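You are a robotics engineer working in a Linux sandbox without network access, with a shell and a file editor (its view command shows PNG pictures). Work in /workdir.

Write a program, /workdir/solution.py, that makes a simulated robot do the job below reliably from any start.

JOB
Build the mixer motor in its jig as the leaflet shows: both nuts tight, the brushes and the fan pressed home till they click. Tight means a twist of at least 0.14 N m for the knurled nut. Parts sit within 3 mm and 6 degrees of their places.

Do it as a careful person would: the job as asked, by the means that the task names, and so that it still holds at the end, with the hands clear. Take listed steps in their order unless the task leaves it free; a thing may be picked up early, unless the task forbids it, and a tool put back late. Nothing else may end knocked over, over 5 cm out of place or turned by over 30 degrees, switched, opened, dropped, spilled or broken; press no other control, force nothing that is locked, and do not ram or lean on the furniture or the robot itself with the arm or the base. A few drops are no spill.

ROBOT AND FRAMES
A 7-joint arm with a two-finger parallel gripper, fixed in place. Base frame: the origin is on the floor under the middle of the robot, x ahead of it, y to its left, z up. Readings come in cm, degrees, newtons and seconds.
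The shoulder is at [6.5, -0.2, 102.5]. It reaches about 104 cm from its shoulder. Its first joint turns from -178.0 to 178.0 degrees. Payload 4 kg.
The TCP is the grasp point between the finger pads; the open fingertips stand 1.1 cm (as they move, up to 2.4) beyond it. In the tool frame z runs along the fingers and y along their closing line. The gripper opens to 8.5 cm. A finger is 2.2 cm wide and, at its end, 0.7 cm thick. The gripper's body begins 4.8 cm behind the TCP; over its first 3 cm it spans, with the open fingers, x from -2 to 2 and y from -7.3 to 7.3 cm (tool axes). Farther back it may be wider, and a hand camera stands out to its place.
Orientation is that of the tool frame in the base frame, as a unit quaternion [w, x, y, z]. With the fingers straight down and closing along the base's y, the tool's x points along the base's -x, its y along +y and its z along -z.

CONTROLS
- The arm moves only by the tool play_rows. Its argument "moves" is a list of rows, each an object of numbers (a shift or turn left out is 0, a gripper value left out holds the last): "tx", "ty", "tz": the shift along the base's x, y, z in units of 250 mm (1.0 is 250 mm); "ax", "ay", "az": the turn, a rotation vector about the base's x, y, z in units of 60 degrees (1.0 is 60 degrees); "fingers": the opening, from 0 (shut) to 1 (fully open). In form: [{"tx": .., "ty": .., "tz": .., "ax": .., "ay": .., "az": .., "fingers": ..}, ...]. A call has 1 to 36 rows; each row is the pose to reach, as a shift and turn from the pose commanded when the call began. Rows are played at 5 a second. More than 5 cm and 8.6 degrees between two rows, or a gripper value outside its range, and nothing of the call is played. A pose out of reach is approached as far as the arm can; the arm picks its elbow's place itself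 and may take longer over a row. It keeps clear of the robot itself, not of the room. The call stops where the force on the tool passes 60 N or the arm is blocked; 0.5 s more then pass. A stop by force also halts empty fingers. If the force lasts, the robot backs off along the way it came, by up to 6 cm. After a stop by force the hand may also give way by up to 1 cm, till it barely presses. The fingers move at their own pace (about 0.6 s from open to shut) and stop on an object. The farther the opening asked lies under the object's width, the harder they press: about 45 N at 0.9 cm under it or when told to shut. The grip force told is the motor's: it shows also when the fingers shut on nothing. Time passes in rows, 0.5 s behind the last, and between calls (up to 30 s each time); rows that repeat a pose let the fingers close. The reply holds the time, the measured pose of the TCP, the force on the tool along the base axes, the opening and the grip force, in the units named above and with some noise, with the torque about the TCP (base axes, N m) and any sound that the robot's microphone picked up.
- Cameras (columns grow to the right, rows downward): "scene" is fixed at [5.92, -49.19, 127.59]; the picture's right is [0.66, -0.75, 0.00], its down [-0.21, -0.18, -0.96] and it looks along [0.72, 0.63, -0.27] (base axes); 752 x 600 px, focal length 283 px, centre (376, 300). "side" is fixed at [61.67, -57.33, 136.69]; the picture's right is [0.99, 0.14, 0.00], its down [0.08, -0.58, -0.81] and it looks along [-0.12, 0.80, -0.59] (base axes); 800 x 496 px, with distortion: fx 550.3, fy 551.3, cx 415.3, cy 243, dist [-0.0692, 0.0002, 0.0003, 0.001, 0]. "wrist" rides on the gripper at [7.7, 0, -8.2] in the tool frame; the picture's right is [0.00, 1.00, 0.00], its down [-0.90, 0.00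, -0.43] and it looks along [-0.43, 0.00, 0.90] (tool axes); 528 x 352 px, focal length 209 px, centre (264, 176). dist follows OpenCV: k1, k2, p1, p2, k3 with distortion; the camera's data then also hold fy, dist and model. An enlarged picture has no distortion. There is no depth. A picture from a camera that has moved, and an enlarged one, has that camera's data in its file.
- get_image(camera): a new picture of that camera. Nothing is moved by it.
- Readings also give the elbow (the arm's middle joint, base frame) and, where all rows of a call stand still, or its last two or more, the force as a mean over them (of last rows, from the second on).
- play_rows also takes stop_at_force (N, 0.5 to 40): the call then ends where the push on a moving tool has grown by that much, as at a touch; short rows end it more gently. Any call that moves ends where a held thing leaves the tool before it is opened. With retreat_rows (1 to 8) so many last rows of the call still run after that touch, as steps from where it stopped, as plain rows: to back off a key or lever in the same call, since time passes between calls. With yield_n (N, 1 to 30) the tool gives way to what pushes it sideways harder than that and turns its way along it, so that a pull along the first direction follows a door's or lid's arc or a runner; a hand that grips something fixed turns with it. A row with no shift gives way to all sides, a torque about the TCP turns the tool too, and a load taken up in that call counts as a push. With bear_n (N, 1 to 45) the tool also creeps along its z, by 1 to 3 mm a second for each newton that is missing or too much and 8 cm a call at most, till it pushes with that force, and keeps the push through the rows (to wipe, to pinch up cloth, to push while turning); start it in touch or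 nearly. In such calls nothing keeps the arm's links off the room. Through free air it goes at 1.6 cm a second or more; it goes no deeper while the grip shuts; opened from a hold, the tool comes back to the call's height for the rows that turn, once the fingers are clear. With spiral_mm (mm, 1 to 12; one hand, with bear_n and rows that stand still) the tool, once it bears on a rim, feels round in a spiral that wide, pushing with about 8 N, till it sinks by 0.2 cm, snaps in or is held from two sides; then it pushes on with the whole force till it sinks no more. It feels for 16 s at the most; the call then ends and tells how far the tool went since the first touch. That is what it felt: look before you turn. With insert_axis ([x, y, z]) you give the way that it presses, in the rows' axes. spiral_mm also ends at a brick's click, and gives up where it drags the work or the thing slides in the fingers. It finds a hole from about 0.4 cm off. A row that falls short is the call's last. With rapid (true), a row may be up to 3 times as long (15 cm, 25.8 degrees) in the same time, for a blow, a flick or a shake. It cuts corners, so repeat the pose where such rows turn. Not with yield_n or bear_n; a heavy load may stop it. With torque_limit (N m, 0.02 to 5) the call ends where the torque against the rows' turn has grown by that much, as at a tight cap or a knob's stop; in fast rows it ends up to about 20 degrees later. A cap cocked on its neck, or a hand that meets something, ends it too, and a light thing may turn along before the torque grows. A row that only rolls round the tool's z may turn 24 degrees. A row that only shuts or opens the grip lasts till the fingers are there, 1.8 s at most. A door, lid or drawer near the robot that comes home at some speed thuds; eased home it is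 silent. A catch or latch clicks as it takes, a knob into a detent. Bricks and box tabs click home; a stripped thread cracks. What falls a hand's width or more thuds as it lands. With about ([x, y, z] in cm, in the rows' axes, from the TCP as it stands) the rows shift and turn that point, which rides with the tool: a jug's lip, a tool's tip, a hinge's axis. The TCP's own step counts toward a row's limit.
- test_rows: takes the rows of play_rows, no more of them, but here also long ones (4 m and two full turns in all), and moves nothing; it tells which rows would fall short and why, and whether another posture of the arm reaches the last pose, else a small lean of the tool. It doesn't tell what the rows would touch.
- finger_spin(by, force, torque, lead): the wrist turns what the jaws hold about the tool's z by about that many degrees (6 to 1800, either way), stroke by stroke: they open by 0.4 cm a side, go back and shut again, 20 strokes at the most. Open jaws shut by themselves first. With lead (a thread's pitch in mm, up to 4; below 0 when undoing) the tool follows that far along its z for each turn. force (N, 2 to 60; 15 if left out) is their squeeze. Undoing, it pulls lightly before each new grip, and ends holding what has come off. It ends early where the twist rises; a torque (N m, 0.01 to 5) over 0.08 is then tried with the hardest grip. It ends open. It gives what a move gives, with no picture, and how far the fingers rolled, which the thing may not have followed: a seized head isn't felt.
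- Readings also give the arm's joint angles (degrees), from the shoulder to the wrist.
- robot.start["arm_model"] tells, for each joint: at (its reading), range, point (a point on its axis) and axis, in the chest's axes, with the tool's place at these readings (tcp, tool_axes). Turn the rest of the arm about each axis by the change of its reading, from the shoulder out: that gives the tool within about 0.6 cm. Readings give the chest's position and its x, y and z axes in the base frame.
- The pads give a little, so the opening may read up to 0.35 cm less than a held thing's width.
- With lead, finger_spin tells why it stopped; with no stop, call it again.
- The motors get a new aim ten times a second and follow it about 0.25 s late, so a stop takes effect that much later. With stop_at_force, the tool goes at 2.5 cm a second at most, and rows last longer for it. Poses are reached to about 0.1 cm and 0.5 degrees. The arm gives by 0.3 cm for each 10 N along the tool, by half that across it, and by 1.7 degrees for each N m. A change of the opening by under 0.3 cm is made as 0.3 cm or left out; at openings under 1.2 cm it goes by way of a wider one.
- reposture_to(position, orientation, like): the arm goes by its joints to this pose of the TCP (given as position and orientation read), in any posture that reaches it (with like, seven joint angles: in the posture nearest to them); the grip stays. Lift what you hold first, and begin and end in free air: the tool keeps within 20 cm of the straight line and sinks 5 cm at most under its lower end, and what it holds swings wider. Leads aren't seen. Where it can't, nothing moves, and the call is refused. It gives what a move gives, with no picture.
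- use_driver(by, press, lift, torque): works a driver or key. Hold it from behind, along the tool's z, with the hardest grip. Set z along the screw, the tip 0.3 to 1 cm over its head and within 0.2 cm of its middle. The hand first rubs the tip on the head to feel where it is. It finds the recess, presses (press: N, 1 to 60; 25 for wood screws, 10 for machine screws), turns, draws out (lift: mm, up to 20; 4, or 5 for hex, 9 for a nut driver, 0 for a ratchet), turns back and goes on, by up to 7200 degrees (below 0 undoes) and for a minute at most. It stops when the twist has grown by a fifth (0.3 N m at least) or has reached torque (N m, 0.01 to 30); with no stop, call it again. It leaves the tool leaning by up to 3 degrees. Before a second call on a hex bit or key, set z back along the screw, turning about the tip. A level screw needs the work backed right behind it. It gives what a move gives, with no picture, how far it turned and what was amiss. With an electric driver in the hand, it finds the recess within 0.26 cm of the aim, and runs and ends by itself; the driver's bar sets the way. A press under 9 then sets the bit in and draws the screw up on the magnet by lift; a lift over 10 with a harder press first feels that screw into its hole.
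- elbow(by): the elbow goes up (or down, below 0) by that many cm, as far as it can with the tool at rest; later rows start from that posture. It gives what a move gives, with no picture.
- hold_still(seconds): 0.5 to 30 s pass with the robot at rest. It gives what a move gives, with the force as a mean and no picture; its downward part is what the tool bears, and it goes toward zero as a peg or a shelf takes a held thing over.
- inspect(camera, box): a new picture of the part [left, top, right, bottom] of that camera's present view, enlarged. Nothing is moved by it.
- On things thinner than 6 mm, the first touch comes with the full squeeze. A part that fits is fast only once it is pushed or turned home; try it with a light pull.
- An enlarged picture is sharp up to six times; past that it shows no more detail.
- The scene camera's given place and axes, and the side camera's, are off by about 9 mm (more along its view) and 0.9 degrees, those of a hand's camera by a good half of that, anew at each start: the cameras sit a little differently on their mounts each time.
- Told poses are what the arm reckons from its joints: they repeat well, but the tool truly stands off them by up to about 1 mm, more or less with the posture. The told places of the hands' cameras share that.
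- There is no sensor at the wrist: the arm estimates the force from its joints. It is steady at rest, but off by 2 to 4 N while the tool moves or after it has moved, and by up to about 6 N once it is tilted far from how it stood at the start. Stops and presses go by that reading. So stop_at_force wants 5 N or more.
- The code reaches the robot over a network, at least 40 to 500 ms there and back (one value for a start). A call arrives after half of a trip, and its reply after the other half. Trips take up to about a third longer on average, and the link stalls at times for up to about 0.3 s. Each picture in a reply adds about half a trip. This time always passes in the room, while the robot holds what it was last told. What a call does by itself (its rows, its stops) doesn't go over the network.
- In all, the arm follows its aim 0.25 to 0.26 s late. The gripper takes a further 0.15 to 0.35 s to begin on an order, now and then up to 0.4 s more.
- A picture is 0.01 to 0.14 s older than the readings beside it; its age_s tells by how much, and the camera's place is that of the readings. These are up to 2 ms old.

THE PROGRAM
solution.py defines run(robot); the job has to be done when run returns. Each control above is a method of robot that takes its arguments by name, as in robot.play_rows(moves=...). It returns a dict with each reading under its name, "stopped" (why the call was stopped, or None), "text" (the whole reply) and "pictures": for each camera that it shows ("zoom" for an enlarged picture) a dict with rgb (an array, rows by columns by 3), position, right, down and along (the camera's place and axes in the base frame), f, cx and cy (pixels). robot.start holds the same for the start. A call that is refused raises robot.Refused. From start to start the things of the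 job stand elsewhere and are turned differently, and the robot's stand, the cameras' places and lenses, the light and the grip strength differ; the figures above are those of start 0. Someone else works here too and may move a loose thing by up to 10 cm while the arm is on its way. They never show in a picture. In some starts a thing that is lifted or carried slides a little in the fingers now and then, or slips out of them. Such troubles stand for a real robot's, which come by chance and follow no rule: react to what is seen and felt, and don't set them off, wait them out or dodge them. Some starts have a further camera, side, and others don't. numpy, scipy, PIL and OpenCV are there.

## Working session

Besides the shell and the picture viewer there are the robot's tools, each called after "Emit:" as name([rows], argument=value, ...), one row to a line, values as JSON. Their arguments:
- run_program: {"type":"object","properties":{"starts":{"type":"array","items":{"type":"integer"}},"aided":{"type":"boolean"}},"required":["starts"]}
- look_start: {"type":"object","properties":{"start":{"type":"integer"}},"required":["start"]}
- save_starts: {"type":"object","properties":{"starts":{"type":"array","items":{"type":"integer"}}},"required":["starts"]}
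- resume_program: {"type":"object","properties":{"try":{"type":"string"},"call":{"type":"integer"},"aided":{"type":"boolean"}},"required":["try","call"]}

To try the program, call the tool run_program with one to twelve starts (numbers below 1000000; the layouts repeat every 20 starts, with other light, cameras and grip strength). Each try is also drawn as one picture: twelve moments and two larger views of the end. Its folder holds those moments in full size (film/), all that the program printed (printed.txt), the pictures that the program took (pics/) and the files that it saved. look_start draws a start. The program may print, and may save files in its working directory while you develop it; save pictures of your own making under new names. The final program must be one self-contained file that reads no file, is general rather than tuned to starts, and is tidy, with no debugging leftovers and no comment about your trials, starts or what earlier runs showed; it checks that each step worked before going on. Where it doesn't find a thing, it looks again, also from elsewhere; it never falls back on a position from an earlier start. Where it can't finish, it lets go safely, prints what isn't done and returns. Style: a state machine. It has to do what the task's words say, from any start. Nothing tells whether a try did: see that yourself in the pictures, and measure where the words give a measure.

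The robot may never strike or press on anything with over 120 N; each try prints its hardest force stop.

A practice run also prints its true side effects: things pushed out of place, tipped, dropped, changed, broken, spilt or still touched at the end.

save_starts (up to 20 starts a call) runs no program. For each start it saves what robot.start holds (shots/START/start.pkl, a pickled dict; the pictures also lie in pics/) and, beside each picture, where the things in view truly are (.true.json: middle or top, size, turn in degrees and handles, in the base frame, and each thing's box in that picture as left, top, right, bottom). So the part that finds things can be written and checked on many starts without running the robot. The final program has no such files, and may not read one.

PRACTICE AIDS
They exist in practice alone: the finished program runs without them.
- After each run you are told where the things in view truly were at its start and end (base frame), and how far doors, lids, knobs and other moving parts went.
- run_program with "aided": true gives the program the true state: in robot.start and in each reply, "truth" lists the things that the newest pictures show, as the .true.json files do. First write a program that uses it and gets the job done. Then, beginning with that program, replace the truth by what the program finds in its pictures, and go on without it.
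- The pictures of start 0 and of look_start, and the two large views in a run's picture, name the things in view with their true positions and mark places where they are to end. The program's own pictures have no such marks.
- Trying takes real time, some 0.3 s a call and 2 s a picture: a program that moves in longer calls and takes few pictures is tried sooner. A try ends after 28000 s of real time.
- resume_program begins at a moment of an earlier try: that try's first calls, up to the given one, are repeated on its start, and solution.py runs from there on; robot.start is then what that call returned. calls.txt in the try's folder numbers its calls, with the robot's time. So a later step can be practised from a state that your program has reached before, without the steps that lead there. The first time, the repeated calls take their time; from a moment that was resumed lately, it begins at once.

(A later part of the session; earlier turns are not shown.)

```bash
cd /workdir && cat src/40_arm.py src/45_world.py src/60_grasp.py
```

```text
# ---------------------------------------------------------------- the arm

FULL_OPEN = 8.5


class Trouble(Exception):
    """Something went otherwise than planned. `remedy` is the state that deals with it."""

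    def __init__(self, what, remedy="recover"):
        super().__init__(what)
        self.remedy = remedy


class Eye:
    """Where the hand camera sits on the tool, as told and as calibrated, and how it renders the table's blue."""

    def __init__(self, told):
        self.told, self.mount, self.doubt = told, told, 1.0
        self.table = None


def camera_pose(picture):
    axes = np.column_stack([picture["right"], picture["down"], picture["along"]])
    return pose(picture["position"], Rotation.from_matrix(axes).as_matrix())


class Arm:
    def __init__(self, robot):
        self.robot, self.heard, self.gripping = robot, [], False
        self.read(robot.start)
        self.aim, self.asked = self.tool, self.opening
        model, chest = robot.start["arm_model"], np.array(robot.start["chest position"])
        points = np.array(model["point"]) + chest
        self.shoulder = np.r_[points[0, :2], points[1, 2]]
        self.upper_arm = np.linalg.norm(points[3] - points[1])
        self.forearm = np.linalg.norm(points[5] - points[3])
        self.hand = np.linalg.norm(np.array(model["tcp"]) + chest - points[5])
        self.lens = robot.start["pictures"]["wrist"]
        self.eye = Eye(inv(self.tool) @ camera_pose(self.lens))

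    def read(self, reply):
        w, x, y, z = reply["orientation"]
        self.tool = pose(reply["position"], Rotation.from_quat([x, y, z, w]).as_matrix())
        self.force, self.torque = np.array(reply["ft_force"]), np.array(reply["torque"])
        self.opening, self.joints = reply["width"], reply["joint angles"]
        self.stopped, self.text = reply["stopped"], reply["text"]
        self.listen(reply)
        return reply

    def listen(self, reply):
        for line in re.findall(r"^heard: (.*)$", reply["text"], re.MULTILINE):
            self.heard = self.heard + re.findall(r"\w+", line)
        return reply

    @property
    def shied(self):
        """Whether the last move ended only because the arm came near the robot's own stand."""
        return "robot's body" in (self.stopped or "")

    @property
    def twisted(self):
        """Whether the wrist or the shoulder has gone over into its mirrored posture, where it soon meets its limits."""
        return self.joints[5] < 0 and abs(self.joints[4]) > 95 or abs(self.joints[2]) > 90

    # -- what the arm can reach

    def polar(self, tool):
        """Bearing, distance and height round the shoulder, then the tool's lean (two numbers) and roll."""
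        offset = tool[:3, 3] - self.shoulder
        local = turn(Z, -heading(offset)) @ tool[:3, :3]
        lean = swing(-Z, local[:, 2])
        return np.r_[heading(offset), np.hypot(*offset[:2]), tool[2, 3], rotvec(lean)[:2], heading(lean.T @ local[:, 0])]

    def here(self):
        """The tool's polar pose, its roll counted on past half a turn as the wrist has it."""
        polar = self.polar(self.tool)
        if abs(polar[5]) > 140 and polar[5] * self.joints[6] < 0:
            polar[5] -= 360 * np.sign(polar[5])
        return polar

    def from_polar(self, polar):
        bearing, distance, height, lean_x, lean_y, roll = polar
        lean = Rotation.from_rotvec([lean_x, lean_y, 0], degrees=True).as_matrix()
        position = np.r_[(self.shoulder + turn(Z, bearing) @ X * distance)[:2], height]
        return pose(position, turn(Z, bearing) @ lean @ tool_down(roll))

    def spare(self, tool):
        """How much reach is to spare (cm), at the elbow or at the wrist."""
        x, y, z = (tool[:3, 3] - self.hand * tool[:3, 2] - self.shoulder).tolist()
        out, length, a, b = math.hypot(x, y), math.hypot(x, y, z), self.upper_arm, self.forearm
        droop = math.acos(min(1.0, max(-1.0, (b * b + length * length - a * a) / (2 * b * length)))) - math.asin(z / length)
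        fold = between((x, y, -out * math.tan(droop)) if droop < math.pi / 2 else -Z, tool[:3, 2])
        return min(a + b - 0.6 - length, length - 27, out - 20, (114 - fold) / 3)

    # -- moving

    def play(self, poses, opening=None, base=None, **options):
        """Play poses as rows. They count from the measured pose unless `base` is given."""
        base = self.tool if base is None else base
        if opening is not None:
            self.asked = float(np.clip(opening, 0, FULL_OPEN))
        for first in range(0, len(poses), 36):
            rows = []
            for p in poses[first:first + 36]:
                numbers = np.r_[(p[:3, 3] - base[:3, 3]) / 25, rotvec(p @ inv(base)) / 60]
                rows.append(dict(zip(("tx", "ty", "tz", "ax", "ay", "az"), map(float, numbers))))
                if opening is not None:
                    rows[-1]["fingers"] = self.asked / FULL_OPEN
                if len(rows) > 1 and np.linalg.norm(numbers[3:]) > 2.9:
                    break
            self.read(self.robot.play_rows(moves=rows, **options))
            base = self.aim = self.tool if self.stopped else poses[first + len(rows) - 1]
            if self.gripping and (self.opening < self.asked + 0.1 or "left the tool" in (self.stopped or "")):
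                note("LOST", width=self.opening, asked=self.asked, at=self.tool[:3, 3], text=self.stopped, heard=self.heard)
                self.gripping = False
                raise Trouble("the part slipped out of the fingers", "slipped")
            if self.stopped:
                return False
            if len(rows) < len(poses[first:first + 36]):
                return self.play(poses[first + len(rows):], None, base, **options)
        return True

    @staticmethod
    def line(start, goal, step=4.0, angle=7.5):
        count = max(1, math.ceil(apart(start, goal) / step), math.ceil(np.linalg.norm(rotvec(goal @ inv(start))) / angle))
        return [blend(start, goal, (i + 1) / count) for i in range(count)]

    def go(self, goal, step=4.0, opening=None, **options):
        return self.play(self.line(self.tool, goal, step), opening, **options)

    def push(self, offset, step=0.2, **options):
        """Move the commanded pose on by an offset, whatever the tool has met."""
        return self.play(self.line(self.aim, pose(offset) @ self.aim, step), base=self.aim, **options)

    def set_fingers(self, opening):
        self.play([self.aim], opening, base=self.aim)

    def raise_elbow(self, slack):
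        """Bring the elbow back to its top if the upper arm has turned by more than `slack`."""
        if slack < abs(self.joints[2]) < 90:
            self.read(self.robot.elbow(by=25))

    def reposture(self, roll=None):
        """Go by the joints into the usual posture, elbow up and wrist unturned, at a pose close by."""
        bearing, _, height, _, _, rolled = self.polar(self.tool).tolist()
        roll = np.clip(rolled, -140, 140) if roll is None else roll
        for distance, rise, turned_to in itertools.product((45, 51, 40), (0, 5), (roll, 0, 90, -90)):
            goal = self.from_polar([bearing, distance, height + rise, 0, 0, turned_to])
            x, y, z, w = Rotation.from_matrix(goal[:3, :3]).as_quat().tolist()
            with contextlib.suppress(self.robot.Refused):
                self.read(self.robot.reposture_to(position=goal[:3, 3].tolist(), orientation=[w, x, y, z],
                                                  like=[bearing, 10, 0, 90, 0, 80, float(turned_to)]))
                note("REPOSTURE", joints=self.joints, how=(distance, rise, turned_to))
                self.aim = self.tool
                return
        note("REPOSTURE refused", joints=self.joints)

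    # -- seeing

    def look(self, box):
        picture = self.listen(self.robot.inspect(camera="wrist", box=[int(round(b)) for b in box]))["pictures"]["zoom"]
        camera = camera_pose(picture)
        return View(picture, camera @ inv(self.eye.told), self.opening, self.eye)

    def look_at(self, points, margin=0.6):
        """An enlarged picture that takes in these points."""
        height, width = self.lens["rgb"].shape[:2]
        local = carry(inv(self.tool @ self.eye.mount), points)
        depth = np.maximum(local[:, 2:], 3.0)
        pixels = local[:, :2] / depth * self.lens["f"] + (self.lens["cx"], self.lens["cy"])
        pixels = np.clip(pixels, 0, (width, height))
        rim = margin * self.lens["f"] / depth.min()
        share = np.clip(((np.ptp(pixels, axis=0) + 2 * rim) / (width, height)).max(), 1 / 6, 0.9)
        size = share * np.array([width, height])
        corner = np.clip((pixels.min(0) + pixels.max(0) - size) / 2, 0, (width, height) - size)
        return self.look(np.r_[corner, corner + size])


# ---------------------------------------------------------------- what stands on the bench, and ways past it

class Thing:
    def __init__(self, kind, placed):
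        self.kind, self.pose = kind, placed
        self.fitted, self.examined, self.flat, self.shifts = False, False, True, 0
        self.tried = []         # poses of the tool from which picking it up has failed

    @property
    def solid(self):
        return SOLIDS[self.kind]

    @property
    def skin(self):
        return carry(self.pose, self.solid.skin)

    @property
    def centre(self):
        return carry(self.pose, self.solid.middle)


class Bench:
    def __init__(self, height):
        self.height, self.outline = height, np.zeros((0, 2))
        self.things, self.mirages = [], []

    def all(self, kind):
        return [thing for thing in self.things if thing.kind == kind]

    def loose(self):
        return [thing for thing in self.things if thing.kind in GRIPS and not thing.fitted]

    def support(self, points, kind):
        """The height of what a thing of this kind would stand on at these points."""
        height = np.full(points.shape[:-1], float(self.height))
        for thing in self.all("jig") + self.all("board"):
            local, plate = carry(inv(thing.pose), points)[..., :2], thing.solid.prisms[0]
            height[(np.abs(local) < plate.half).all(-1)] = self.height + plate.z1
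            for peg in PEGS if thing.kind == "board" and kind in ("bearing", "nut") else ():
                height[np.linalg.norm(local - peg, axis=-1) < 1.0] = self.height + (1.4 if kind == "bearing" else 2.0)
        return height

    def screens(self, near, *ignored):
        """The things that may hide something near this point."""
        return [(thing.solid, thing.pose) for thing in self.things
                if thing not in ignored and np.linalg.norm(thing.centre - near) < thing.solid.size + 16]


class Room:
    """The free space over the bench, with some things left out and perhaps a load in the hand."""

    def __init__(self, bench, *ignored, load=None):
        self.bench, self.height, self.load = bench, bench.height, load
        self.points = np.vstack([thing.skin for thing in bench.things if thing not in ignored] + [np.full((1, 3), 1e3)])
        self.tree = cKDTree(self.points)

    def hand_gap(self, tool, opening, most=3.0):
        return hand_gap(tool, opening, self.points, most)

    def lowest(self, tool, opening):
        """The height of the lowest point of the hand and its load."""
        return min(hand_lowest(tool, opening), math.inf if self.load is None else carry(tool, self.load)[:, 2].min())

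    def gap(self, tool, opening, most=3.0):
        gap = min(self.hand_gap(tool, opening, most), self.lowest(tool, opening) - self.height)
        if self.load is not None:
            gap = min(gap, self.tree.query(carry(tool, self.load), distance_upper_bound=most)[0].min())
        return gap


def strain(arm, tool):
    """What a pose costs the arm: little in the middle of its range, infinity beyond it."""
    spare, bearing = arm.spare(tool), heading(tool[:3, 3] - arm.shoulder)
    if spare < 0 or abs(bearing) > 112:
        return math.inf
    roll = math.degrees(math.atan2(tool[1, 0] + tool[0, 1], tool[0, 0] - tool[1, 1]))
    return max(0, 3 - spare) / 3 + (wrap(roll - bearing) / 150) ** 4


def eased(arm, start, goal, pace):
    """Poses from one polar pose to another, gently started and ended."""
    way = goal - start
    shift_rows = np.linalg.norm([math.radians(way[0]) * max(start[1], goal[1]), way[1], way[2]]) / pace
    turn_rows = (abs(way[0] + way[5]) + np.hypot(*way[3:5]) * (1 + abs(way[5]) / 90)) / 7.5
    rows = max(shift_rows, turn_rows)
    if rows < 0.005:
        return []
    steps = np.r_[0.3, 0.7, np.ones(max(0, math.ceil(rows - 2))), 0.7, 0.3] if rows > 1 else np.ones(2)
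    return [arm.from_polar(start + way * share) for share in np.cumsum(steps) / steps.sum()]


def raised(arm, polar, level):
    """The polar pose at this height, drawn in as far as the arm needs."""
    polar = polar.copy()
    polar[2] = level
    for change in sorted(np.arange(-16, 13, 1.0), key=abs):
        if arm.spare(arm.from_polar(polar + np.eye(6)[1] * change)) > 0.2:
            return polar + np.eye(6)[1] * change
    return polar


def route(arm, room, goal, opening, pace=4.0):
    """A path to the goal that keeps clear of everything: direct, or else over the top."""
    start, end = arm.here(), arm.polar(goal)
    if abs(end[5]) > 175 and abs(start[5] - end[5]) > 300:
        end[5] -= 360 * np.sign(end[5])
    first, last = room.gap(arm.tool, opening), room.gap(goal, opening)

    def leg(a, b, most):
        """By how much a leg lacks the gap that it needs: `most`, or less near a tight end of the way."""
        checked, slack = eased(arm, a, b, 1.2), 0.0
        if not all(arm.spare(tool) > -0.3 for tool in checked[::3]):
            return -5.0
        for tool in checked:
            need = min(most, first - 0.15 + 0.2 * apart(tool, arm.tool), last - 0.15 + 0.2 * apart(tool, goal))
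            slack = min(slack, room.gap(tool, opening, max(need, 0) + 0.1) - need)
        return slack

    if min(first, last) > 1 and leg(start, end, 2.2) >= 0:
        return eased(arm, start, end, pace)
    best, best_slack = None, -math.inf
    for level in max(start[2], end[2]) + np.arange(0, 40, 3.0):
        up, over = raised(arm, start, level), raised(arm, end, level)
        for corners in ([start, up, over, end],
                        [start, up, np.r_[up[0], min(up[1], 52), level, 0, 0, up[5]],
                         np.r_[over[0], min(over[1], 52), level, 0, 0, over[5]], over, end]):
            needs = [min(first, 0.8) - 0.15] + [2.2] * (len(corners) - 3) + [min(last, 0.8) - 0.15]
            worst = min(leg(a, b, need) for a, b, need in zip(corners, corners[1:], needs))
            if worst > best_slack + 0.05 or worst >= 0:
                best, best_slack = corners, worst
            if worst >= 0:
                break
        if best_slack >= 0:
            break
    if best_slack < -0.6:
        raise Trouble("no free way for the arm")
    return [tool for a, b in zip(best, best[1:]) for tool in eased(arm, a, b, pace)]


# ---------------------------------------------------------------- the steps, and grasps that suit them

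# A grip pinches a line that runs along the part's z, from z0 to z1. `yaws` are the headings of the
# hand camera in the part's frame (None: any); the pads keep above `floor` (None: the grip only serves to shift the part).
Grip = namedtuple("Grip", "at z0 z1 floor width yaws cost")
ACROSS = (0, 180)
ALONG = (90, 270)
ASLANT = tuple(a + b for a in ACROSS for b in (-45, -30, -15, 15, 30, 45))
GRIPS = {
    "lower bracket": [Grip(at, 13.6, 16.5, 13.4, 0.58, yaws, cost) for at in STUDS for yaws, cost in ((ALONG, 0), (None, 0.6))]
                     + [Grip(at, 5.6, 8.0, None, 0.58, ALONG + ACROSS, 0.3) for at in STUDS],
    "bearing": [Grip((0, 0), 0.25, 0.7, 0.24, 2.2, None, 0)],
    "air baffle": [Grip((0, 0), 0.8, 1.7, 0.8, 6.1, ACROSS, 0), Grip((0, 0), 0.8, 1.7, 0.8, 6.1, ASLANT, 0.8)],
    "field coil": [Grip((0, 0), 3.8, 6.3, 3.5, 5.5, ACROSS, 0), Grip((0, 0), 3.8, 6.3, 3.5, 5.7, ASLANT, 1.5)],
    "armature": [Grip((0, 0), 11.5, 13.5, 10.9, 2.38, None, 0), Grip((0, 0), 6, 9, 3, 3.57, None, 3),
                 Grip((0, 0), 0.2, 1.8, None, 0.78, None, 6), Grip((0, 0), 14.7, 16.2, None, 0.78, None, 6)],
    "sleeve": [Grip((0, 0), 2.2, 4.2, 1.2, 1.2, None, 0)],
    "upper bracket": [Grip((0, 0), 1.2, 3.1, 1.0, 6.4, ACROSS, 0)]
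                     + [Grip((0, y), 1.2, 3.1, 0.8, 2.2, ALONG, 3) for y in (2.5, -2.5)],
    "nut": [Grip((0, 0), 0.7, 1.6, 0.8, 1.9, None, 0)],
    "brush": [Grip((-1.35, 0), 0, 1.4, 0.2, 1.4, (0,), 0), Grip((-0.85, 0), 0, 1.4, None, 1.4, ACROSS, 0),
              Grip((0, 0), 0.3, 1.1, None, 3.4, ALONG, 2)],
    "fan": [Grip((0, 0), 0, 1.2, 0.1, 5.0, None, 0)],
}

# A step brings a part to one of its `homes` in the motor's frame, going along `way` for `lead` cm from
# where it first meets the motor; the last `tight` cm take force. It may be let go `drops` short of home.
# `pitch` is the range of angles between the fingers and the part's axis, with the best in the middle.
# It is aimed from `hover` cm off, by the `guide`: how far round the entry to look, and at which parts.
Step = namedtuple("Step", "title kind homes way lead tight drops pitch hover guide")
BY_STUD, BY_STUDS = (3.4, ("lower bracket",)), (7.0, ("lower bracket",))


def turned(home, step):
    return [home @ spin(Z, angle) for angle in range(0, 360, step)]


STEPS = [
    Step("lower bracket", "lower bracket", turned(shift(), 180), -Z, 0.8, 0, (0,), (-15, 0, 35), 1.2, (10.0, ("jig",))),
    Step("lower bearing", "bearing", turned(shift(z=1.7), 15), -Z, 0.4, 0.4, (0.16,), (30, 35, 50), 1.2, (6.0, ("lower bracket",))),
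    Step("air baffle", "air baffle", turned(shift(z=3.6), 180), -Z, 11.7, 0, (2.0, 2.3, 2.6, 3.0), (-10, 0, 20), 2.0, BY_STUDS),
    Step("field coil", "field coil", turned(shift(z=4.28), 180), -Z, 11.4, 0, (0,), (-10, 0, 20), 2.0, BY_STUDS),
    Step("armature", "armature", turned(shift(z=0.8), 15), -Z, 10.7, 0, (0,), (-10, 0, 60), 1.0, (7.0, None)),
    *[Step("sleeve", "sleeve", turned(shift(x, 0, 10.45), 15), -Z, 6.25, 0, (0, 0.5), (-10, 0, 50), 2.0, BY_STUD) for x, _ in STUDS],
    Step("upper bracket", "upper bracket", turned(shift(z=12.15), 180), -Z, 3.85, 0, (0,), (-10, 0, 20), 2.5, BY_STUDS),
    Step("upper bearing", "bearing", turned(shift(z=15.5), 15), -Z, 3.0, 2.8, (0.16,), (0, 0, 0), 2.5, (3.4, ("armature",))),
    *[Step("nut", "nut", turned(shift(x, 0, 15.22), 15), -Z, 1.45, 0.6, (0.3,), (0, 0, 0), 2.5, BY_STUD) for x, _ in STUDS],
    *[Step("brush", "brush", [shift(0, 3.2 * side, 12.3) @ spin(Z, -90 * side)], -side * Y, 1.7, 0.8, (0.8,), (0, 0, 0), 1.0,
           (5.0, ("upper bracket",))) for side in (1, -1)],
    Step("fan", "fan", turned(shift(z=17.0), 30), -Z, 1.5, 1.2, (0,), (0, 0, 0), 5.0, (3.4, ("armature",))),
]
Grasp = namedtuple("Grasp", "hold grip pitch")      # `hold` is the tool's pose in the part's frame
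Placing = namedtuple("Placing", "cost home drop")


def pad_corners(width):
    tip = tip_reach(width)
    return np.array([(x, 0, z) for x in (-1.1, 1.1) for z in (tip, tip - 3.8)])


def grasps(thing, arm, table, pitches, fitting):
    """Grasps from above that keep off the table, for fitting the thing or for shifting it, each with its cost."""
    up = thing.pose[2, :3]
    outward = thing.pose[:3, :3].T @ (thing.centre - arm.shoulder) * (1, 1, 0)
    level = heading(up if np.hypot(*up[:2]) > 0.15 else outward)
    for grip in [grip for grip in GRIPS[thing.kind] if grip.floor is not None or not fitting]:
        tip, corners = tip_reach(grip.width), pad_corners(grip.width)
        line = np.c_[np.tile(grip.at, (12, 1)), np.linspace(grip.z0, grip.z1, 12)]
        for yaw in grip.yaws or level + np.arange(0, 360, 15):
            for pitch in pitches:
                rotation = turn(Z, yaw) @ turn(Y, -pitch) @ tool_down(0)
                if rotation[:, 2] @ up > -0.45 or abs(rotation[:, 1] @ up) > (0.45 if fitting else 0.72):
                    continue
                for aside in (0,) if pitch == 0 and up[2] > 0.9 else (0, -0.4, 0.4, -0.7, 0.7, -0.88, 0.88):
                    hold = pose(line.mean(0) - rotation @ (aside, 0, tip - 1.4), rotation)
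                    lowest = min(hand_lowest(thing.pose @ hold, opening) for opening in (grip.width, open_wide(grip)))
                    back = (table + 0.17 - lowest) / -(rotation[:, 2] @ up)
                    if fitting and rotation[2, 2] < -0.2:
                        back = max(back, (grip.floor - carry(hold, corners)[:, 2].min()) / -rotation[2, 2])
                    hold = hold @ shift(z=-max(back, 0))
                    local = carry(inv(hold), line)
                    inside = (np.abs(local[:, 0]) < 1.02) & (local[:, 2] < tip - 0.03)
                    if inside.mean() > 0.4:
                        off_centre = abs(local[inside, 0].mean())
                        yield grip.cost + 1.5 * (1 - inside.mean()) + 0.2 * off_centre + 2 * abs(rotation[:, 1] @ up), Grasp(hold, grip, pitch)


def tightness(gap, least=0.15):
    return math.inf if gap < least else 0.25 * max(0.0, 1 / gap - 1)


def open_wide(grip):
    return min(FULL_OPEN, grip.width + 1.2)


def pick_cost(thing, grasp, room):
    opening, tool = open_wide(grasp.grip), thing.pose @ grasp.hold
    if hand_gap(grasp.hold, opening, thing.solid.skin, 0.3) < 0.2:
        return math.inf
    return tightness(min(room.hand_gap(tool @ shift(z=-back), opening, 1.0) for back in (0, 2, 4.5)), 0.1)


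def best_placing(arm, room, step, frame, hold, width):
    """The cheapest way to bring a part, held so, to one of the step's homes."""
    way, best = frame[:3, :3] @ step.way, Placing(math.inf, None, 0)
    homes = [home @ spin(Z, -heading(hold[:, 1])) for home in step.homes] if step.kind in ROUND else step.homes
    costs = [max(strain(arm, pose(-way * back) @ frame @ home @ hold) for back in (0, step.lead + step.hover)) for home in homes]
    for cost, index in sorted(zip(costs, range(len(costs)))):
        for drop in step.drops:
            if cost + 0.5 * (drop - step.drops[0]) < best.cost:
                tool = frame @ homes[index] @ hold
                gap = min(room.hand_gap(pose(-way * back) @ tool, width + 0.8, 1.0)
                          for back in np.linspace(drop + 0.12, max(step.lead, 3), 3))
                best = min(best, Placing(cost + 0.5 * (drop - step.drops[0]) + tightness(gap, 0.08), homes[index], drop), key=lambda p: p.cost)
    return best


def best_grasp(arm, room, thing, candidates, place_cost):
    """The cheapest of these grasps, counting the pick and what follows it."""
    ranked = []
    for cost, grasp in candidates:
        tool = thing.pose @ grasp.hold
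        cost += max(strain(arm, tool), strain(arm, shift(z=4) @ tool), strain(arm, tool @ shift(z=-4.5)))
        cost += sum(1.5 for tried in thing.tried if apart(tried, tool) < 1.5 and np.trace(tried[:3, :3].T @ tool[:3, :3]) > 2.9)
        if cost < math.inf:
            ranked.append((cost, grasp))
    best_cost, best = math.inf, None
    for cost, grasp in sorted(ranked, key=lambda pair: pair[0]):
        if cost < best_cost:
            cost += pick_cost(thing, grasp, room)
        if cost < best_cost:
            cost += place_cost(grasp)
        if cost < best_cost:
            best_cost, best = cost, grasp
    return best_cost, best


def grasp_for_step(arm, room, thing, step, frame):
    least, best, most = step.pitch
    known = {}

    def place_cost(grasp):
        hold = grasp.hold
        if step.kind in ROUND:
            hold = spin(Z, -heading(hold[:, 1])) @ hold
        key = (np.round(hold, 2) + 0.0).tobytes()
        if key not in known:
            known[key] = best_placing(arm, room, step, frame, hold, grasp.grip.width).cost
        return known[key]

    candidates = grasps(thing, arm, room.bench.support(thing.centre, thing.kind), range(least, most + 1, 5), True)
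    return best_grasp(arm, room, thing, [(cost + abs(grasp.pitch - best) / 25, grasp) for cost, grasp in candidates], place_cost)
```

```bash
cd /workdir && cat src/70_hand.py; sed -n 1,260p src/80_job.py
```

```text
# ---------------------------------------------------------------- the hand at work

SQUEEZE = {"air baffle": 0.6, "fan": 0.9}       # how far under a thing's width the fingers are told to go, if not 1 cm


def fit_in_hand(view, thing, grip, guess, screens, spread, usual):
    """The pose of a held thing, and the share of its contour found.

    One picture tells distances poorly, so the plainest account that fits is taken: the thing lies within
    `spread` of the guess; or, with less than the `usual` share there, it has sunk and turned, or slid any way.
    """
    axes, pivot = view.tool[:3, :3], (*grip.at, (grip.z0 + grip.z1) / 2)
    span = np.arange(-20, 21) * 0.11
    offsets = np.array([(x, 0, z) for x in span for z in span]) @ axes.T
    doubts = 0.06 * np.hypot(offsets[:, 0], offsets[:, 1]) + np.where(offsets[:, 2] > 0, 0.06, -0.02) * offsets[:, 2]

    def placing(x):
        """For a shift, then turns about the closing line, the thing's axis and the tool's x."""
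        return nudged(guess, np.r_[x[:3], rotvec(turn(axes[:, 1], x[3]) @ turn(guess[:3, 2], x[4]) @ turn(axes[:, 0], x[5]))], pivot)

    def scan(pitches, rolls):
        turns = [np.array([0, 0, 0, pitch, roll, 0.0]) for pitch in pitches for roll in rolls]
        scores = np.array([sweep(thing.solid, placing(x), offsets, [view], 0.11, screens) - doubts for x in turns])
        best, offset = np.unravel_index(scores.argmax(), scores.shape)
        return np.r_[offsets[offset], turns[best][3:]]

    def fit(start, sigma, margin):
        x, share = align([(view, thing.solid, placing, screens)], (*sigma, 0.4), 0.3, start)
        return share - margin, placing(x), share

    near = fit(None, (*spread, 1), 0)
    if near[0] > 0.92 * usual:
        return near[1:]
    step = float(np.clip(18 / thing.solid.size, 2.0, 8))
    slid = scan(np.arange(-round(45 / step), round(45 / step) + 1) * step, [0])
    if thing.kind not in ROUND:
        slid = scan([slid[3]], np.arange(-5, 6) * 2.5)
        slid = scan(slid[3] + np.arange(-3, 4) * step, [slid[4]])
    fits = [near, fit(slid, (0.04, 0.04, 2, 20, 6), 0.06), fit(slid, (2, 2, 2, 20, 6), 0.16)]
    note("hand fit", shares=[found[2] for found in fits])
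    return max(fits, key=lambda found: found[0])[1:]


class Worker:
    """Looking, carrying and gripping, with a record of the bench and of what the hand holds."""

    def __init__(self, robot):
        self.arm, self.bench = Arm(robot), None
        self.held = self.grasp = self.hold = self.origin = None
        self.unsure, self.shares = False, []

    def room(self, *ignored):
        load = carry(inv(self.hold), self.held.solid.skin[::2]) if self.held else None
        return Room(self.bench, self.held, *ignored, load=load)

    # -- moving

    def approach(self, goal, opening=None):
        """Follow a free way toward the goal. Returns whether the tool got there."""
        arm = self.arm
        for _ in range(4):
            path = route(arm, self.room(), goal, opening or arm.opening, 2.5 if self.held else 4.0)
            if arm.play(path or [goal], opening) or not arm.shied:
                break
        if arm.stopped and not arm.shied:
            raise Trouble("the arm was stopped on its way")
        if 1.0 < apart(arm.tool, goal) < 4.0:
            arm.go(goal, 2.0)
        return apart(arm.tool, goal) < 1.0 and np.linalg.norm(rotvec(goal @ inv(arm.tool))) < 5

    def rise(self, anew=False):
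        """Go up into the free air, and take the arm's usual posture there if it has lost it, or `anew`."""
        arm = self.arm
        bearing, roll = arm.here()[[0, 5]]
        arrived = self.approach(arm.from_polar([bearing, 45, arm.shoulder[2] + 8, 0, 0, np.clip(roll, -140, 140)]))
        if (anew or arm.twisted or not arrived) and arm.tool[2, 3] > arm.shoulder[2]:
            arm.reposture()

    def travel(self, goal, opening=None):
        """Go there past everything. The fingers narrow at the start of the way, but widen at its end."""
        arm = self.arm
        narrow = opening if opening is not None and opening < arm.opening else None
        if arm.twisted or not self.approach(goal, narrow):
            self.rise(anew=True)
            if not self.approach(goal, narrow):
                raise Trouble("the arm fell short")
        if opening is not None and opening > arm.opening + 0.3:
            arm.set_fingers(opening)

    def edge_on(self, goal, pace, force=7):
        """Go straight on toward the goal until the tool is really held up. Returns whether it got there."""
        arm = self.arm
        for _ in range(8):
            before = apart(arm.tool, goal)
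            if arm.go(goal, pace, stop_at_force=force):
                return True
            if before - apart(arm.tool, goal) < 0.07:
                break
        return False

    # -- looking

    def viewpoints(self, point, distance):
        """Poses from which the hand camera has this point before it, clear of the fingers."""
        arm = self.arm
        bearing = arm.polar(pose(point))[0]
        ray = unit(arm.eye.mount[:3, :3] @ (0, -0.1, 1))
        for lean in (0, -15, -30, -45, 15):
            for roll in range(-140, 141, 35):
                rotation = arm.from_polar([bearing, 1, 0, 0, lean, roll])[:3, :3]
                yield pose(point - rotation @ (arm.eye.mount[:3, 3] + ray * distance), rotation), abs(lean) / 60

    def view_of(self, thing, earlier, margin):
        """Go where the thing shows well, from a new side, and take its picture."""
        arm, room = self.arm, self.room()
        points = carry(thing.pose, thing.solid.contours(carry(inv(thing.pose), thing.centre + 30 * Z))[:, :3])
        middle, size = (points.min(0) + points.max(0)) / 2, np.linalg.norm(np.ptp(points, axis=0)) / 2
        screens, ranked, roll = self.bench.screens(middle, thing), [], arm.here()[5]
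        for extra in (0, 4, 8, 14):
            for tool, cost in self.viewpoints(middle, 12.4 + 1.3 * (size + margin) + extra):
                sight = carry(tool, arm.eye.mount[:3, 3]) - middle
                cost += extra / 10 + strain(arm, tool) + apart(tool, arm.tool) / 60 + abs(arm.polar(tool)[5] - roll) / 250
                cost += sum(max(0, 42 - between(sight, view.camera[:3, 3] - middle)) / 14 for view in earlier)
                cost += max(0, between(sight, Z) - 35) / 15
                ranked.append((cost, tool))
        best_cost, best = math.inf, None
        for cost, tool in sorted(ranked, key=lambda pair: pair[0]):
            if cost < best_cost and room.gap(tool, FULL_OPEN) > 2.5:
                hidden = np.zeros(len(points[::8]), bool)
                for solid, at in screens:
                    hidden |= solid.hides(carry(inv(at), points[::8] + 0.1 * Z), carry(inv(at) @ tool, arm.eye.mount[:3, 3]))
                if cost + 4 * hidden.mean() < best_cost:
                    best_cost, best = cost + 4 * hidden.mean(), tool
        if best is None:
            raise Trouble(f"there is no place from which to see the {thing.kind}")
        self.travel(best, FULL_OPEN)
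        return arm.look_at(points, margin)

    def views_of(self, thing, margin=2.0):
        first = self.view_of(thing, [], margin)
        return [first, self.view_of(thing, [first], margin)]

    # -- gripping

    def take(self, thing, grasp):
        """Pick the thing up, after a last look at it from close by."""
        arm, opening = self.arm, open_wide(grasp.grip)
        thing.tried.append(thing.pose @ grasp.hold)
        self.travel(thing.pose @ grasp.hold @ shift(z=-4.5), opening)
        view = arm.look_at(thing.skin[::10], 0.8)
        screens = self.bench.screens(thing.centre, thing)
        placed, share = refine(thing.solid, thing.pose, [view], (0.15, 0.15, 0.02, 0.2, 0.2, 0.5), 0.3, screens)
        note("pre-grasp", thing, placed, share, [view])
        if share < 0.33:
            raise Trouble(f"the {thing.kind} is no longer there")
        thing.pose = placed
        goal = thing.pose @ grasp.hold
        if not self.edge_on(goal, 0.4):
            arm.go(arm.tool @ shift(z=-4), 1.0)
            raise Trouble(f"the fingers met something at the {thing.kind}")
        for _ in range(3):
            if apart(goal, arm.tool) > 0.06:
                arm.go(goal, 0.5)
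        arm.set_fingers(max(0.0, grasp.grip.width - SQUEEZE.get(thing.kind, 1.0)))
        note("closed", width=arm.opening, want=grasp.grip.width, force=arm.force, err=arm.tool[:3, 3] - goal[:3, 3])
        if not -0.5 < arm.opening - grasp.grip.width < 0.25:
            arm.set_fingers(opening)
            arm.go(arm.tool @ shift(z=-4), 1.0)
            raise Trouble(f"the fingers missed the {thing.kind}")
        hold = inv(thing.pose) @ arm.tool
        hold = hold @ shift(y=carry(inv(hold), (*grasp.grip.at, grasp.grip.z1))[1])
        self.held, self.grasp, self.hold, self.shares = thing, grasp, hold, [0.4]
        arm.gripping, thing.tried = True, []
        self.check_hold((0.08, 0.08, 0.015, 0.3))
        self.origin = arm.tool
        arm.go(shift(z=4) @ arm.tool, 0.7)

    def check_hold(self, spread=None, least=0.0):
        """See how the thing lies in the fingers, and record that if it has moved by `least`. Returns whether it has slid."""
        arm, thing, before = self.arm, self.held, self.hold
        notable = 0.1 + 0.025 * thing.solid.size
        if spread is None:      # seen from right above, a small thing hardly shows its height
            sight = arm.tool[:3, :3] @ (arm.eye.mount[:3, 3] - carry(inv(self.hold), thing.solid.middle))
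            spread = (0.03, 0.03, 0.3 if thing.solid.size > 3 else 0.02 + 0.28 * ramp(between(sight, Z), 15, 32), 2.0)
        for _ in range(2):
            view = arm.look_at(carry(arm.tool @ inv(self.hold), thing.solid.skin[::10]), 1.0)
            guess = view.tool @ inv(self.hold)
            screens = self.bench.screens(guess[:3, 3], thing)
            placed, share = fit_in_hand(view, thing, self.grasp.grip, guess, screens, spread, max(self.shares))
            self.shares.append(share)
            moved = farthest(thing.solid, guess, placed)
            note("in hand", thing, placed, share, [view], by=moved, slid=(inv(view.tool) @ placed @ self.hold)[:3, 3], turn=rotvec(inv(view.tool) @ placed @ self.hold))
            if share > 0.3 and moved > least * notable:
                self.hold = inv(placed) @ view.tool
            if moved < 0.6:
                break
        thing.pose = arm.tool @ inv(self.hold)
        swung = between(self.hold[2, :3], self.grasp.hold[2, :3]) > (4 if thing.kind == "armature" else 20)
        pinch = (*self.grasp.grip.at, self.grasp.grip.z1)
        self.unsure = share < 0.3 or swung or math.dist(carry(inv(self.hold), pinch), carry(inv(self.grasp.hold), pinch)) > 1.0
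        slid = farthest(thing.solid, inv(before), inv(self.hold)) > notable
        if slid or self.unsure:
            note("SLID", kind=thing.kind, by=farthest(thing.solid, inv(before), inv(self.hold)), unsure=self.unsure)
        return slid

    def let_go(self):
        arm, thing, width = self.arm, self.held, self.grasp.grip.width
        thing.pose, arm.gripping = arm.tool @ inv(self.hold), False
        self.held = self.grasp = self.hold = None
        arm.set_fingers(min(FULL_OPEN, width + 0.8))


# ---------------------------------------------------------------- the state machine

PECKS = [(0.11, angle) for angle in (0, 180, 60, 240, 120, 300)] + [(0.22, angle) for angle in range(0, 360, 40)]
BRUSH_TRIES = [(0, 0), (0, 0.14), (0, -0.14), (0.13, 0.05), (-0.13, 0.05), (0, 0.28), (0, -0.26),
               (0.13, 0.2), (-0.13, 0.2), (0.13, -0.12), (-0.13, -0.12), (0.25, 0.05), (-0.25, 0.05)]
CIRCLES = [(radius, angle) for radius in (0.1, 0.2) for angle in range(0, 360, 45)]
SPAN = (-34, 104)                                          # the bearings that the survey takes in
RINGS = ((42, -8, 18), (53, -13, 15), (62, -18, 13))       # distance, lean and spacing of the survey's views
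FAIR = 4.0                                                 # a grasp that costs more is worth a regrasp
PATIENCE = 12                                              # troubles in one step before the job is given up
MENDS = {"bearing": "seat", "nut": "screw", "brush": "pinch", "fan": "seat"}


class Job(Worker):
    """Each state is a method that returns the name of the next state."""

    def __init__(self, robot):
        super().__init__(robot)
        self.jig = self.part = self.views = self.chosen = self.placing = self.bias = self.reason = None
        self.done, self.staging, self.entering, self.fast = [], False, False, False
        self.troubles = self.searches = self.mends = 0

    @property
    def step(self):
        return STEPS[len(self.done)]

    @property
    def frame(self):
        """The motor's frame: that of the lower bracket, once it stands in the jig."""
        return self.done[0].pose if self.done else self.jig.pose @ shift(z=1.0)

    def advance(self, state):
        """Run one state. Returns the next one, which after a trouble is its remedy."""
        try:
            return getattr(self, state)()
        except (Trouble, self.arm.robot.Refused) as trouble:
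            note(f"TROUBLE in {state}: {trouble}")
            self.troubles, self.reason = self.troubles + 1, str(trouble)
            if self.troubles > PATIENCE + 6:
                return None
            if self.troubles > PATIENCE + (3 if self.arm.gripping else 0):
                return "leave"
            return getattr(trouble, "remedy", "recover")

    # -- after a trouble

    def recover(self):
        if self.held:
            return "withdraw" if self.entering else "set_down"
        return "verify" if self.entering else "choose" if self.bench else "survey"

    def withdraw(self):
        """Draw the part back out the way it came, to put it down and take it anew."""
        self.entering = not self.edge_on(self.backed_off(), 0.3, 12)
        return "release" if self.entering else "set_down"

    def slipped(self):
        """The part has left the fingers: it may be on its way into the motor, or anywhere on the table."""
        thing = self.held
        thing.pose, thing.examined = self.arm.tool @ inv(self.hold), False
        self.held = self.grasp = self.hold = None
        self.arm.go(shift(z=3) @ self.arm.tool, 0.8)
        self.entering = bool(self.placing) and math.dist(thing.centre[:2], self.jig.centre[:2]) < 9
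        if self.entering:
            return "trace"
        self.bench.things.remove(thing)
        return "survey"

    def leave(self):
        """Ease down whatever is still in the hand, and draw the hand clear."""
        if self.arm.gripping:
            self.edge_on(pose(Z * (self.bench.height - self.room().lowest(self.arm.tool, self.arm.opening))) @ self.arm.tool, 0.4)
            self.let_go()
        self.held = None
        if self.bench:
            self.rise()
        return None

    # -- finding things

    def glide(self, polar):
        """Move through the free air high over the bench."""
        arm = self.arm
        for _ in range(4):
            if arm.play(eased(arm, arm.here(), np.array(polar, float), 4.0), FULL_OPEN):
                return
            if not arm.shied:
                break
        raise Trouble("the arm was stopped on its way")

    def survey(self):
        """Take pictures all over the table; each new search does so from other places."""
        arm, level, self.entering = self.arm, self.arm.shoulder[2] + 4.5, False
        if self.bench:
            self.rise()
        else:
            arm.go(shift(z=max(0.0, level + 2 - arm.tool[2, 3])) @ arm.tool, 3.0, FULL_OPEN)
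            arm.reposture(0)
        self.views, span = [], SPAN
        for ring, (distance, lean, spacing) in enumerate(RINGS):
            bearings = np.arange(span[1] - self.searches * 0.4 % 1 * spacing, span[0] - spacing / 2, -spacing)
            bearings, views = bearings[::-1] if ring == 1 else bearings, []
            for bearing in bearings:
                self.glide([bearing, distance - 2 * (self.searches % 3), level, 0, lean, 0])
                views.append(arm.look([132, 12 - 6 * ring, 396, 188 - 6 * ring]))
            if arm.eye.table is None:
                arm.eye.table = table_colour([view.rgb for view in views])
            seen = [bearing for bearing, view in zip(bearings, views) if hue_map(view, "table")[:120, 130:400].mean() > 0.05]
            span = np.clip((min(seen) - 18, max(seen) + 18), *SPAN) if seen else span
            self.views += [view for view in views if hue_map(view, "table").mean() > 0.02]
        self.searches += 1
        return "take_stock" if self.bench else "calibrate"

    def calibrate(self):
        """Find the jig, and with it the true place of the hand camera."""
        arm, views = self.arm, []
        placed = find_jig(self.views, table_height(self.views))
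        if placed is None:
            raise Trouble("the jig is not in sight")
        jig = Thing("jig", placed)
        bearing, top = arm.polar(placed)[0], placed[:3, 3] + 1.8 * Z
        for roll, lean, height in ((-120, (0, 0), 22), (-120, (0, 0), 36), (0, (0, 0), 36), (0, (0, 0), 22),
                                   (0, (30, 0), 21), (0, (-30, 0), 21), (0, (0, -28), 21), (120, (0, 0), 22)):
            rotation = arm.from_polar([bearing, 1, 0, *lean, roll])[:3, :3]
            self.glide(arm.polar(pose(top + rotation[:, 2] * height / rotation[2, 2], rotation)))
            arm.raise_elbow(6)
            views.append(arm.look_at(jig.skin[::20], 2.0))
        jig.pose, misfit = calibrate(arm.eye, views, placed)
        note("calibrated", jig=jig.pose[:3, 3], misfit=misfit)
        if misfit > 0.12:
            raise Trouble("the views of the jig disagree")
        self.jig, self.bench = jig, Bench(jig.pose[2, 3])
        self.bench.things.append(jig)
        return "take_stock"

    def missing(self):
        return [kind for kind in KINDS for _ in range(KINDS[kind].count - len(self.bench.all(kind)))]

    def take_stock(self):
        """Strike out what is no longer in its place, and find what is missing."""
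        bench = self.bench
        if not bench.all("leaflet"):
            bench.things += find_leaflet(Chart(bench, self.views, self.jig.centre, 70, 0.8), self.arm.shoulder)
        chart = Chart(bench, self.views, self.jig.centre, 62)
        bench.outline = table_outline(chart)
        bench.things = [thing for thing in bench.things if thing.fitted or thing.kind not in KINDS or still_there(chart, thing)]
        if self.searches > 2:
            bench.mirages = []
        new = census(chart, self.missing(), self.searches > 1)
        stock(self, new)
        self.views = None
        return "survey" if self.searches == 1 and (self.missing() or not bench.all("leaflet")) else "choose"

    def examine(self, thing):
        """Look at a loose thing from close by, to see just how it lies."""
        views = self.views_of(thing)
        placed, share, flat = fit_closely(self.bench, thing, views)
        note("located", thing, placed, share, views, flat=flat)
        if share < 0.33:
            self.bench.things.remove(thing)
            self.bench.mirages.append(thing)
            raise Trouble(f"the {thing.kind} is not where it was seen", "survey")
        thing.pose, thing.flat, thing.examined = placed, flat, True

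    # -- choosing what to pick up, and how

    def choose(self):
        self.entering, self.placing = False, None
        if len(self.done) == len(STEPS) or self.troubles > PATIENCE:
            return "leave"
        loose = [thing for thing in self.bench.loose() if thing.kind == self.step.kind]
        if not loose:
            self.reason = f"no {self.step.kind} is to be found"
            return "survey" if self.searches < 6 else "leave"
        self.arm.raise_elbow(35)
        self.part = min(loose, key=lambda thing: np.linalg.norm(thing.centre - self.jig.centre) - 30 * thing.shifts)
        self.examine(self.part)
        return "plan"

    def step_cost(self, thing, *ignored):
        return grasp_for_step(self.arm, self.room(thing, *ignored), thing, self.step, self.frame)

    def stage(self, thing):
        """Where to shift a thing: the step's part so that the step can follow, any other out of the way."""
        def sequel(shifted):
            if thing is self.part:
                return min(self.step_cost(shifted, thing)[0], 12 - 3 * shifted.pose[2, 2])
            distance = np.linalg.norm(shifted.centre - self.part.centre)
            return 6 * ramp(distance, 16, 8) + (1 - shifted.pose[2, 2]) * (thing.kind not in ("armature", "sleeve"))

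        return Staging(self.arm, self.bench, thing, sequel)

    def neighbours(self, thing):
        """The other loose things, the nearest first, each with its distance."""
        tree = cKDTree(thing.skin)
        others = [(tree.query(other.skin)[0].min(), other) for other in self.bench.loose() if other is not thing]
        return sorted(others, key=lambda pair: pair[0])

    def way_to_shift(self, thing, chain=()):
        """The thing and a grasp to shift it by; or, if others hinder that, one of them and a grasp for that."""
        near = [other for distance, other in self.neighbours(thing) if distance < 6 and other not in chain]
        loads = [other for other in near if lies_on(other, thing)]
        if not loads and thing.shifts < 3:
            grasp = self.stage(thing).grasp()[1]
            if grasp:
                return thing, grasp
        for other in (loads or near)[:3] if len(chain) < 2 else ():
            found = self.way_to_shift(other, (*chain, thing))
            if found:
                return found
        return None

    def next_move(self):
        """What to pick up next, by which grasp, and whether it is only to be shifted."""
        part, loose = self.part, self.bench.loose()
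        for thing in loose if not self.done else ():
            found = thing is not part and crowds(thing, self.frame) and self.way_to_shift(thing, (part,))
            if found:
                return (*found, True)
        cost, grasp = self.step_cost(part)
        ready = grasp and (part.flat or part.shifts > 1) and not any(lies_on(other, part) for other in loose if other is not part)
        if ready and (cost < FAIR or part.shifts):
            return part, grasp, False
        if part.shifts and not grasp:
            for thing in sorted(loose, key=lambda thing: min(np.linalg.norm(thing.centre - at.centre) for at in (part, self.jig)))[1:5]:
                found = self.step_cost(part, thing)[1] and self.way_to_shift(thing, (part,))
                if found:
                    return (*found, True)
        found = self.way_to_shift(part)
        if found:
            return (*found, True)
        if grasp:
            return part, grasp, False
        raise Trouble(f"there is no way to grasp the {part.kind}")

    def plan(self):
        """Settle on the next move, looking closely at whatever the hand or the thing would pass narrowly."""
        doubtful = [other for distance, other in self.neighbours(self.part) if distance < 1.0 and not other.examined]
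        if not doubtful:
            thing, grasp, self.staging = self.next_move()
            self.chosen = (thing, grasp)
            tools = [thing.pose @ grasp.hold @ shift(z=-back) for back in (0, 2, 4.5)]
            doubtful = [other for other in self.bench.loose() if not other.examined
                        and (other is thing or min(hand_gap(tool, open_wide(grasp.grip), other.skin) for tool in tools) < 0.9)]
            note("grasp", kind=thing.kind, staging=self.staging, pitch=grasp.pitch, hold=grasp.hold[:3, 3], polar=self.arm.polar(tools[0]))
        for other in doubtful:
            self.examine(other)
        return "plan" if doubtful else "pick"

    def pick(self):
        self.take(*self.chosen)
        return "set_down" if self.staging else "bring"

    def set_down(self):
        """Put the thing in the hand down on bare table; or back where it was, if it is about to slip or nothing better is found."""
        arm, thing, goal = self.arm, self.held, None
        for _ in range(3):
            if not self.check_hold() and goal is not None:
```

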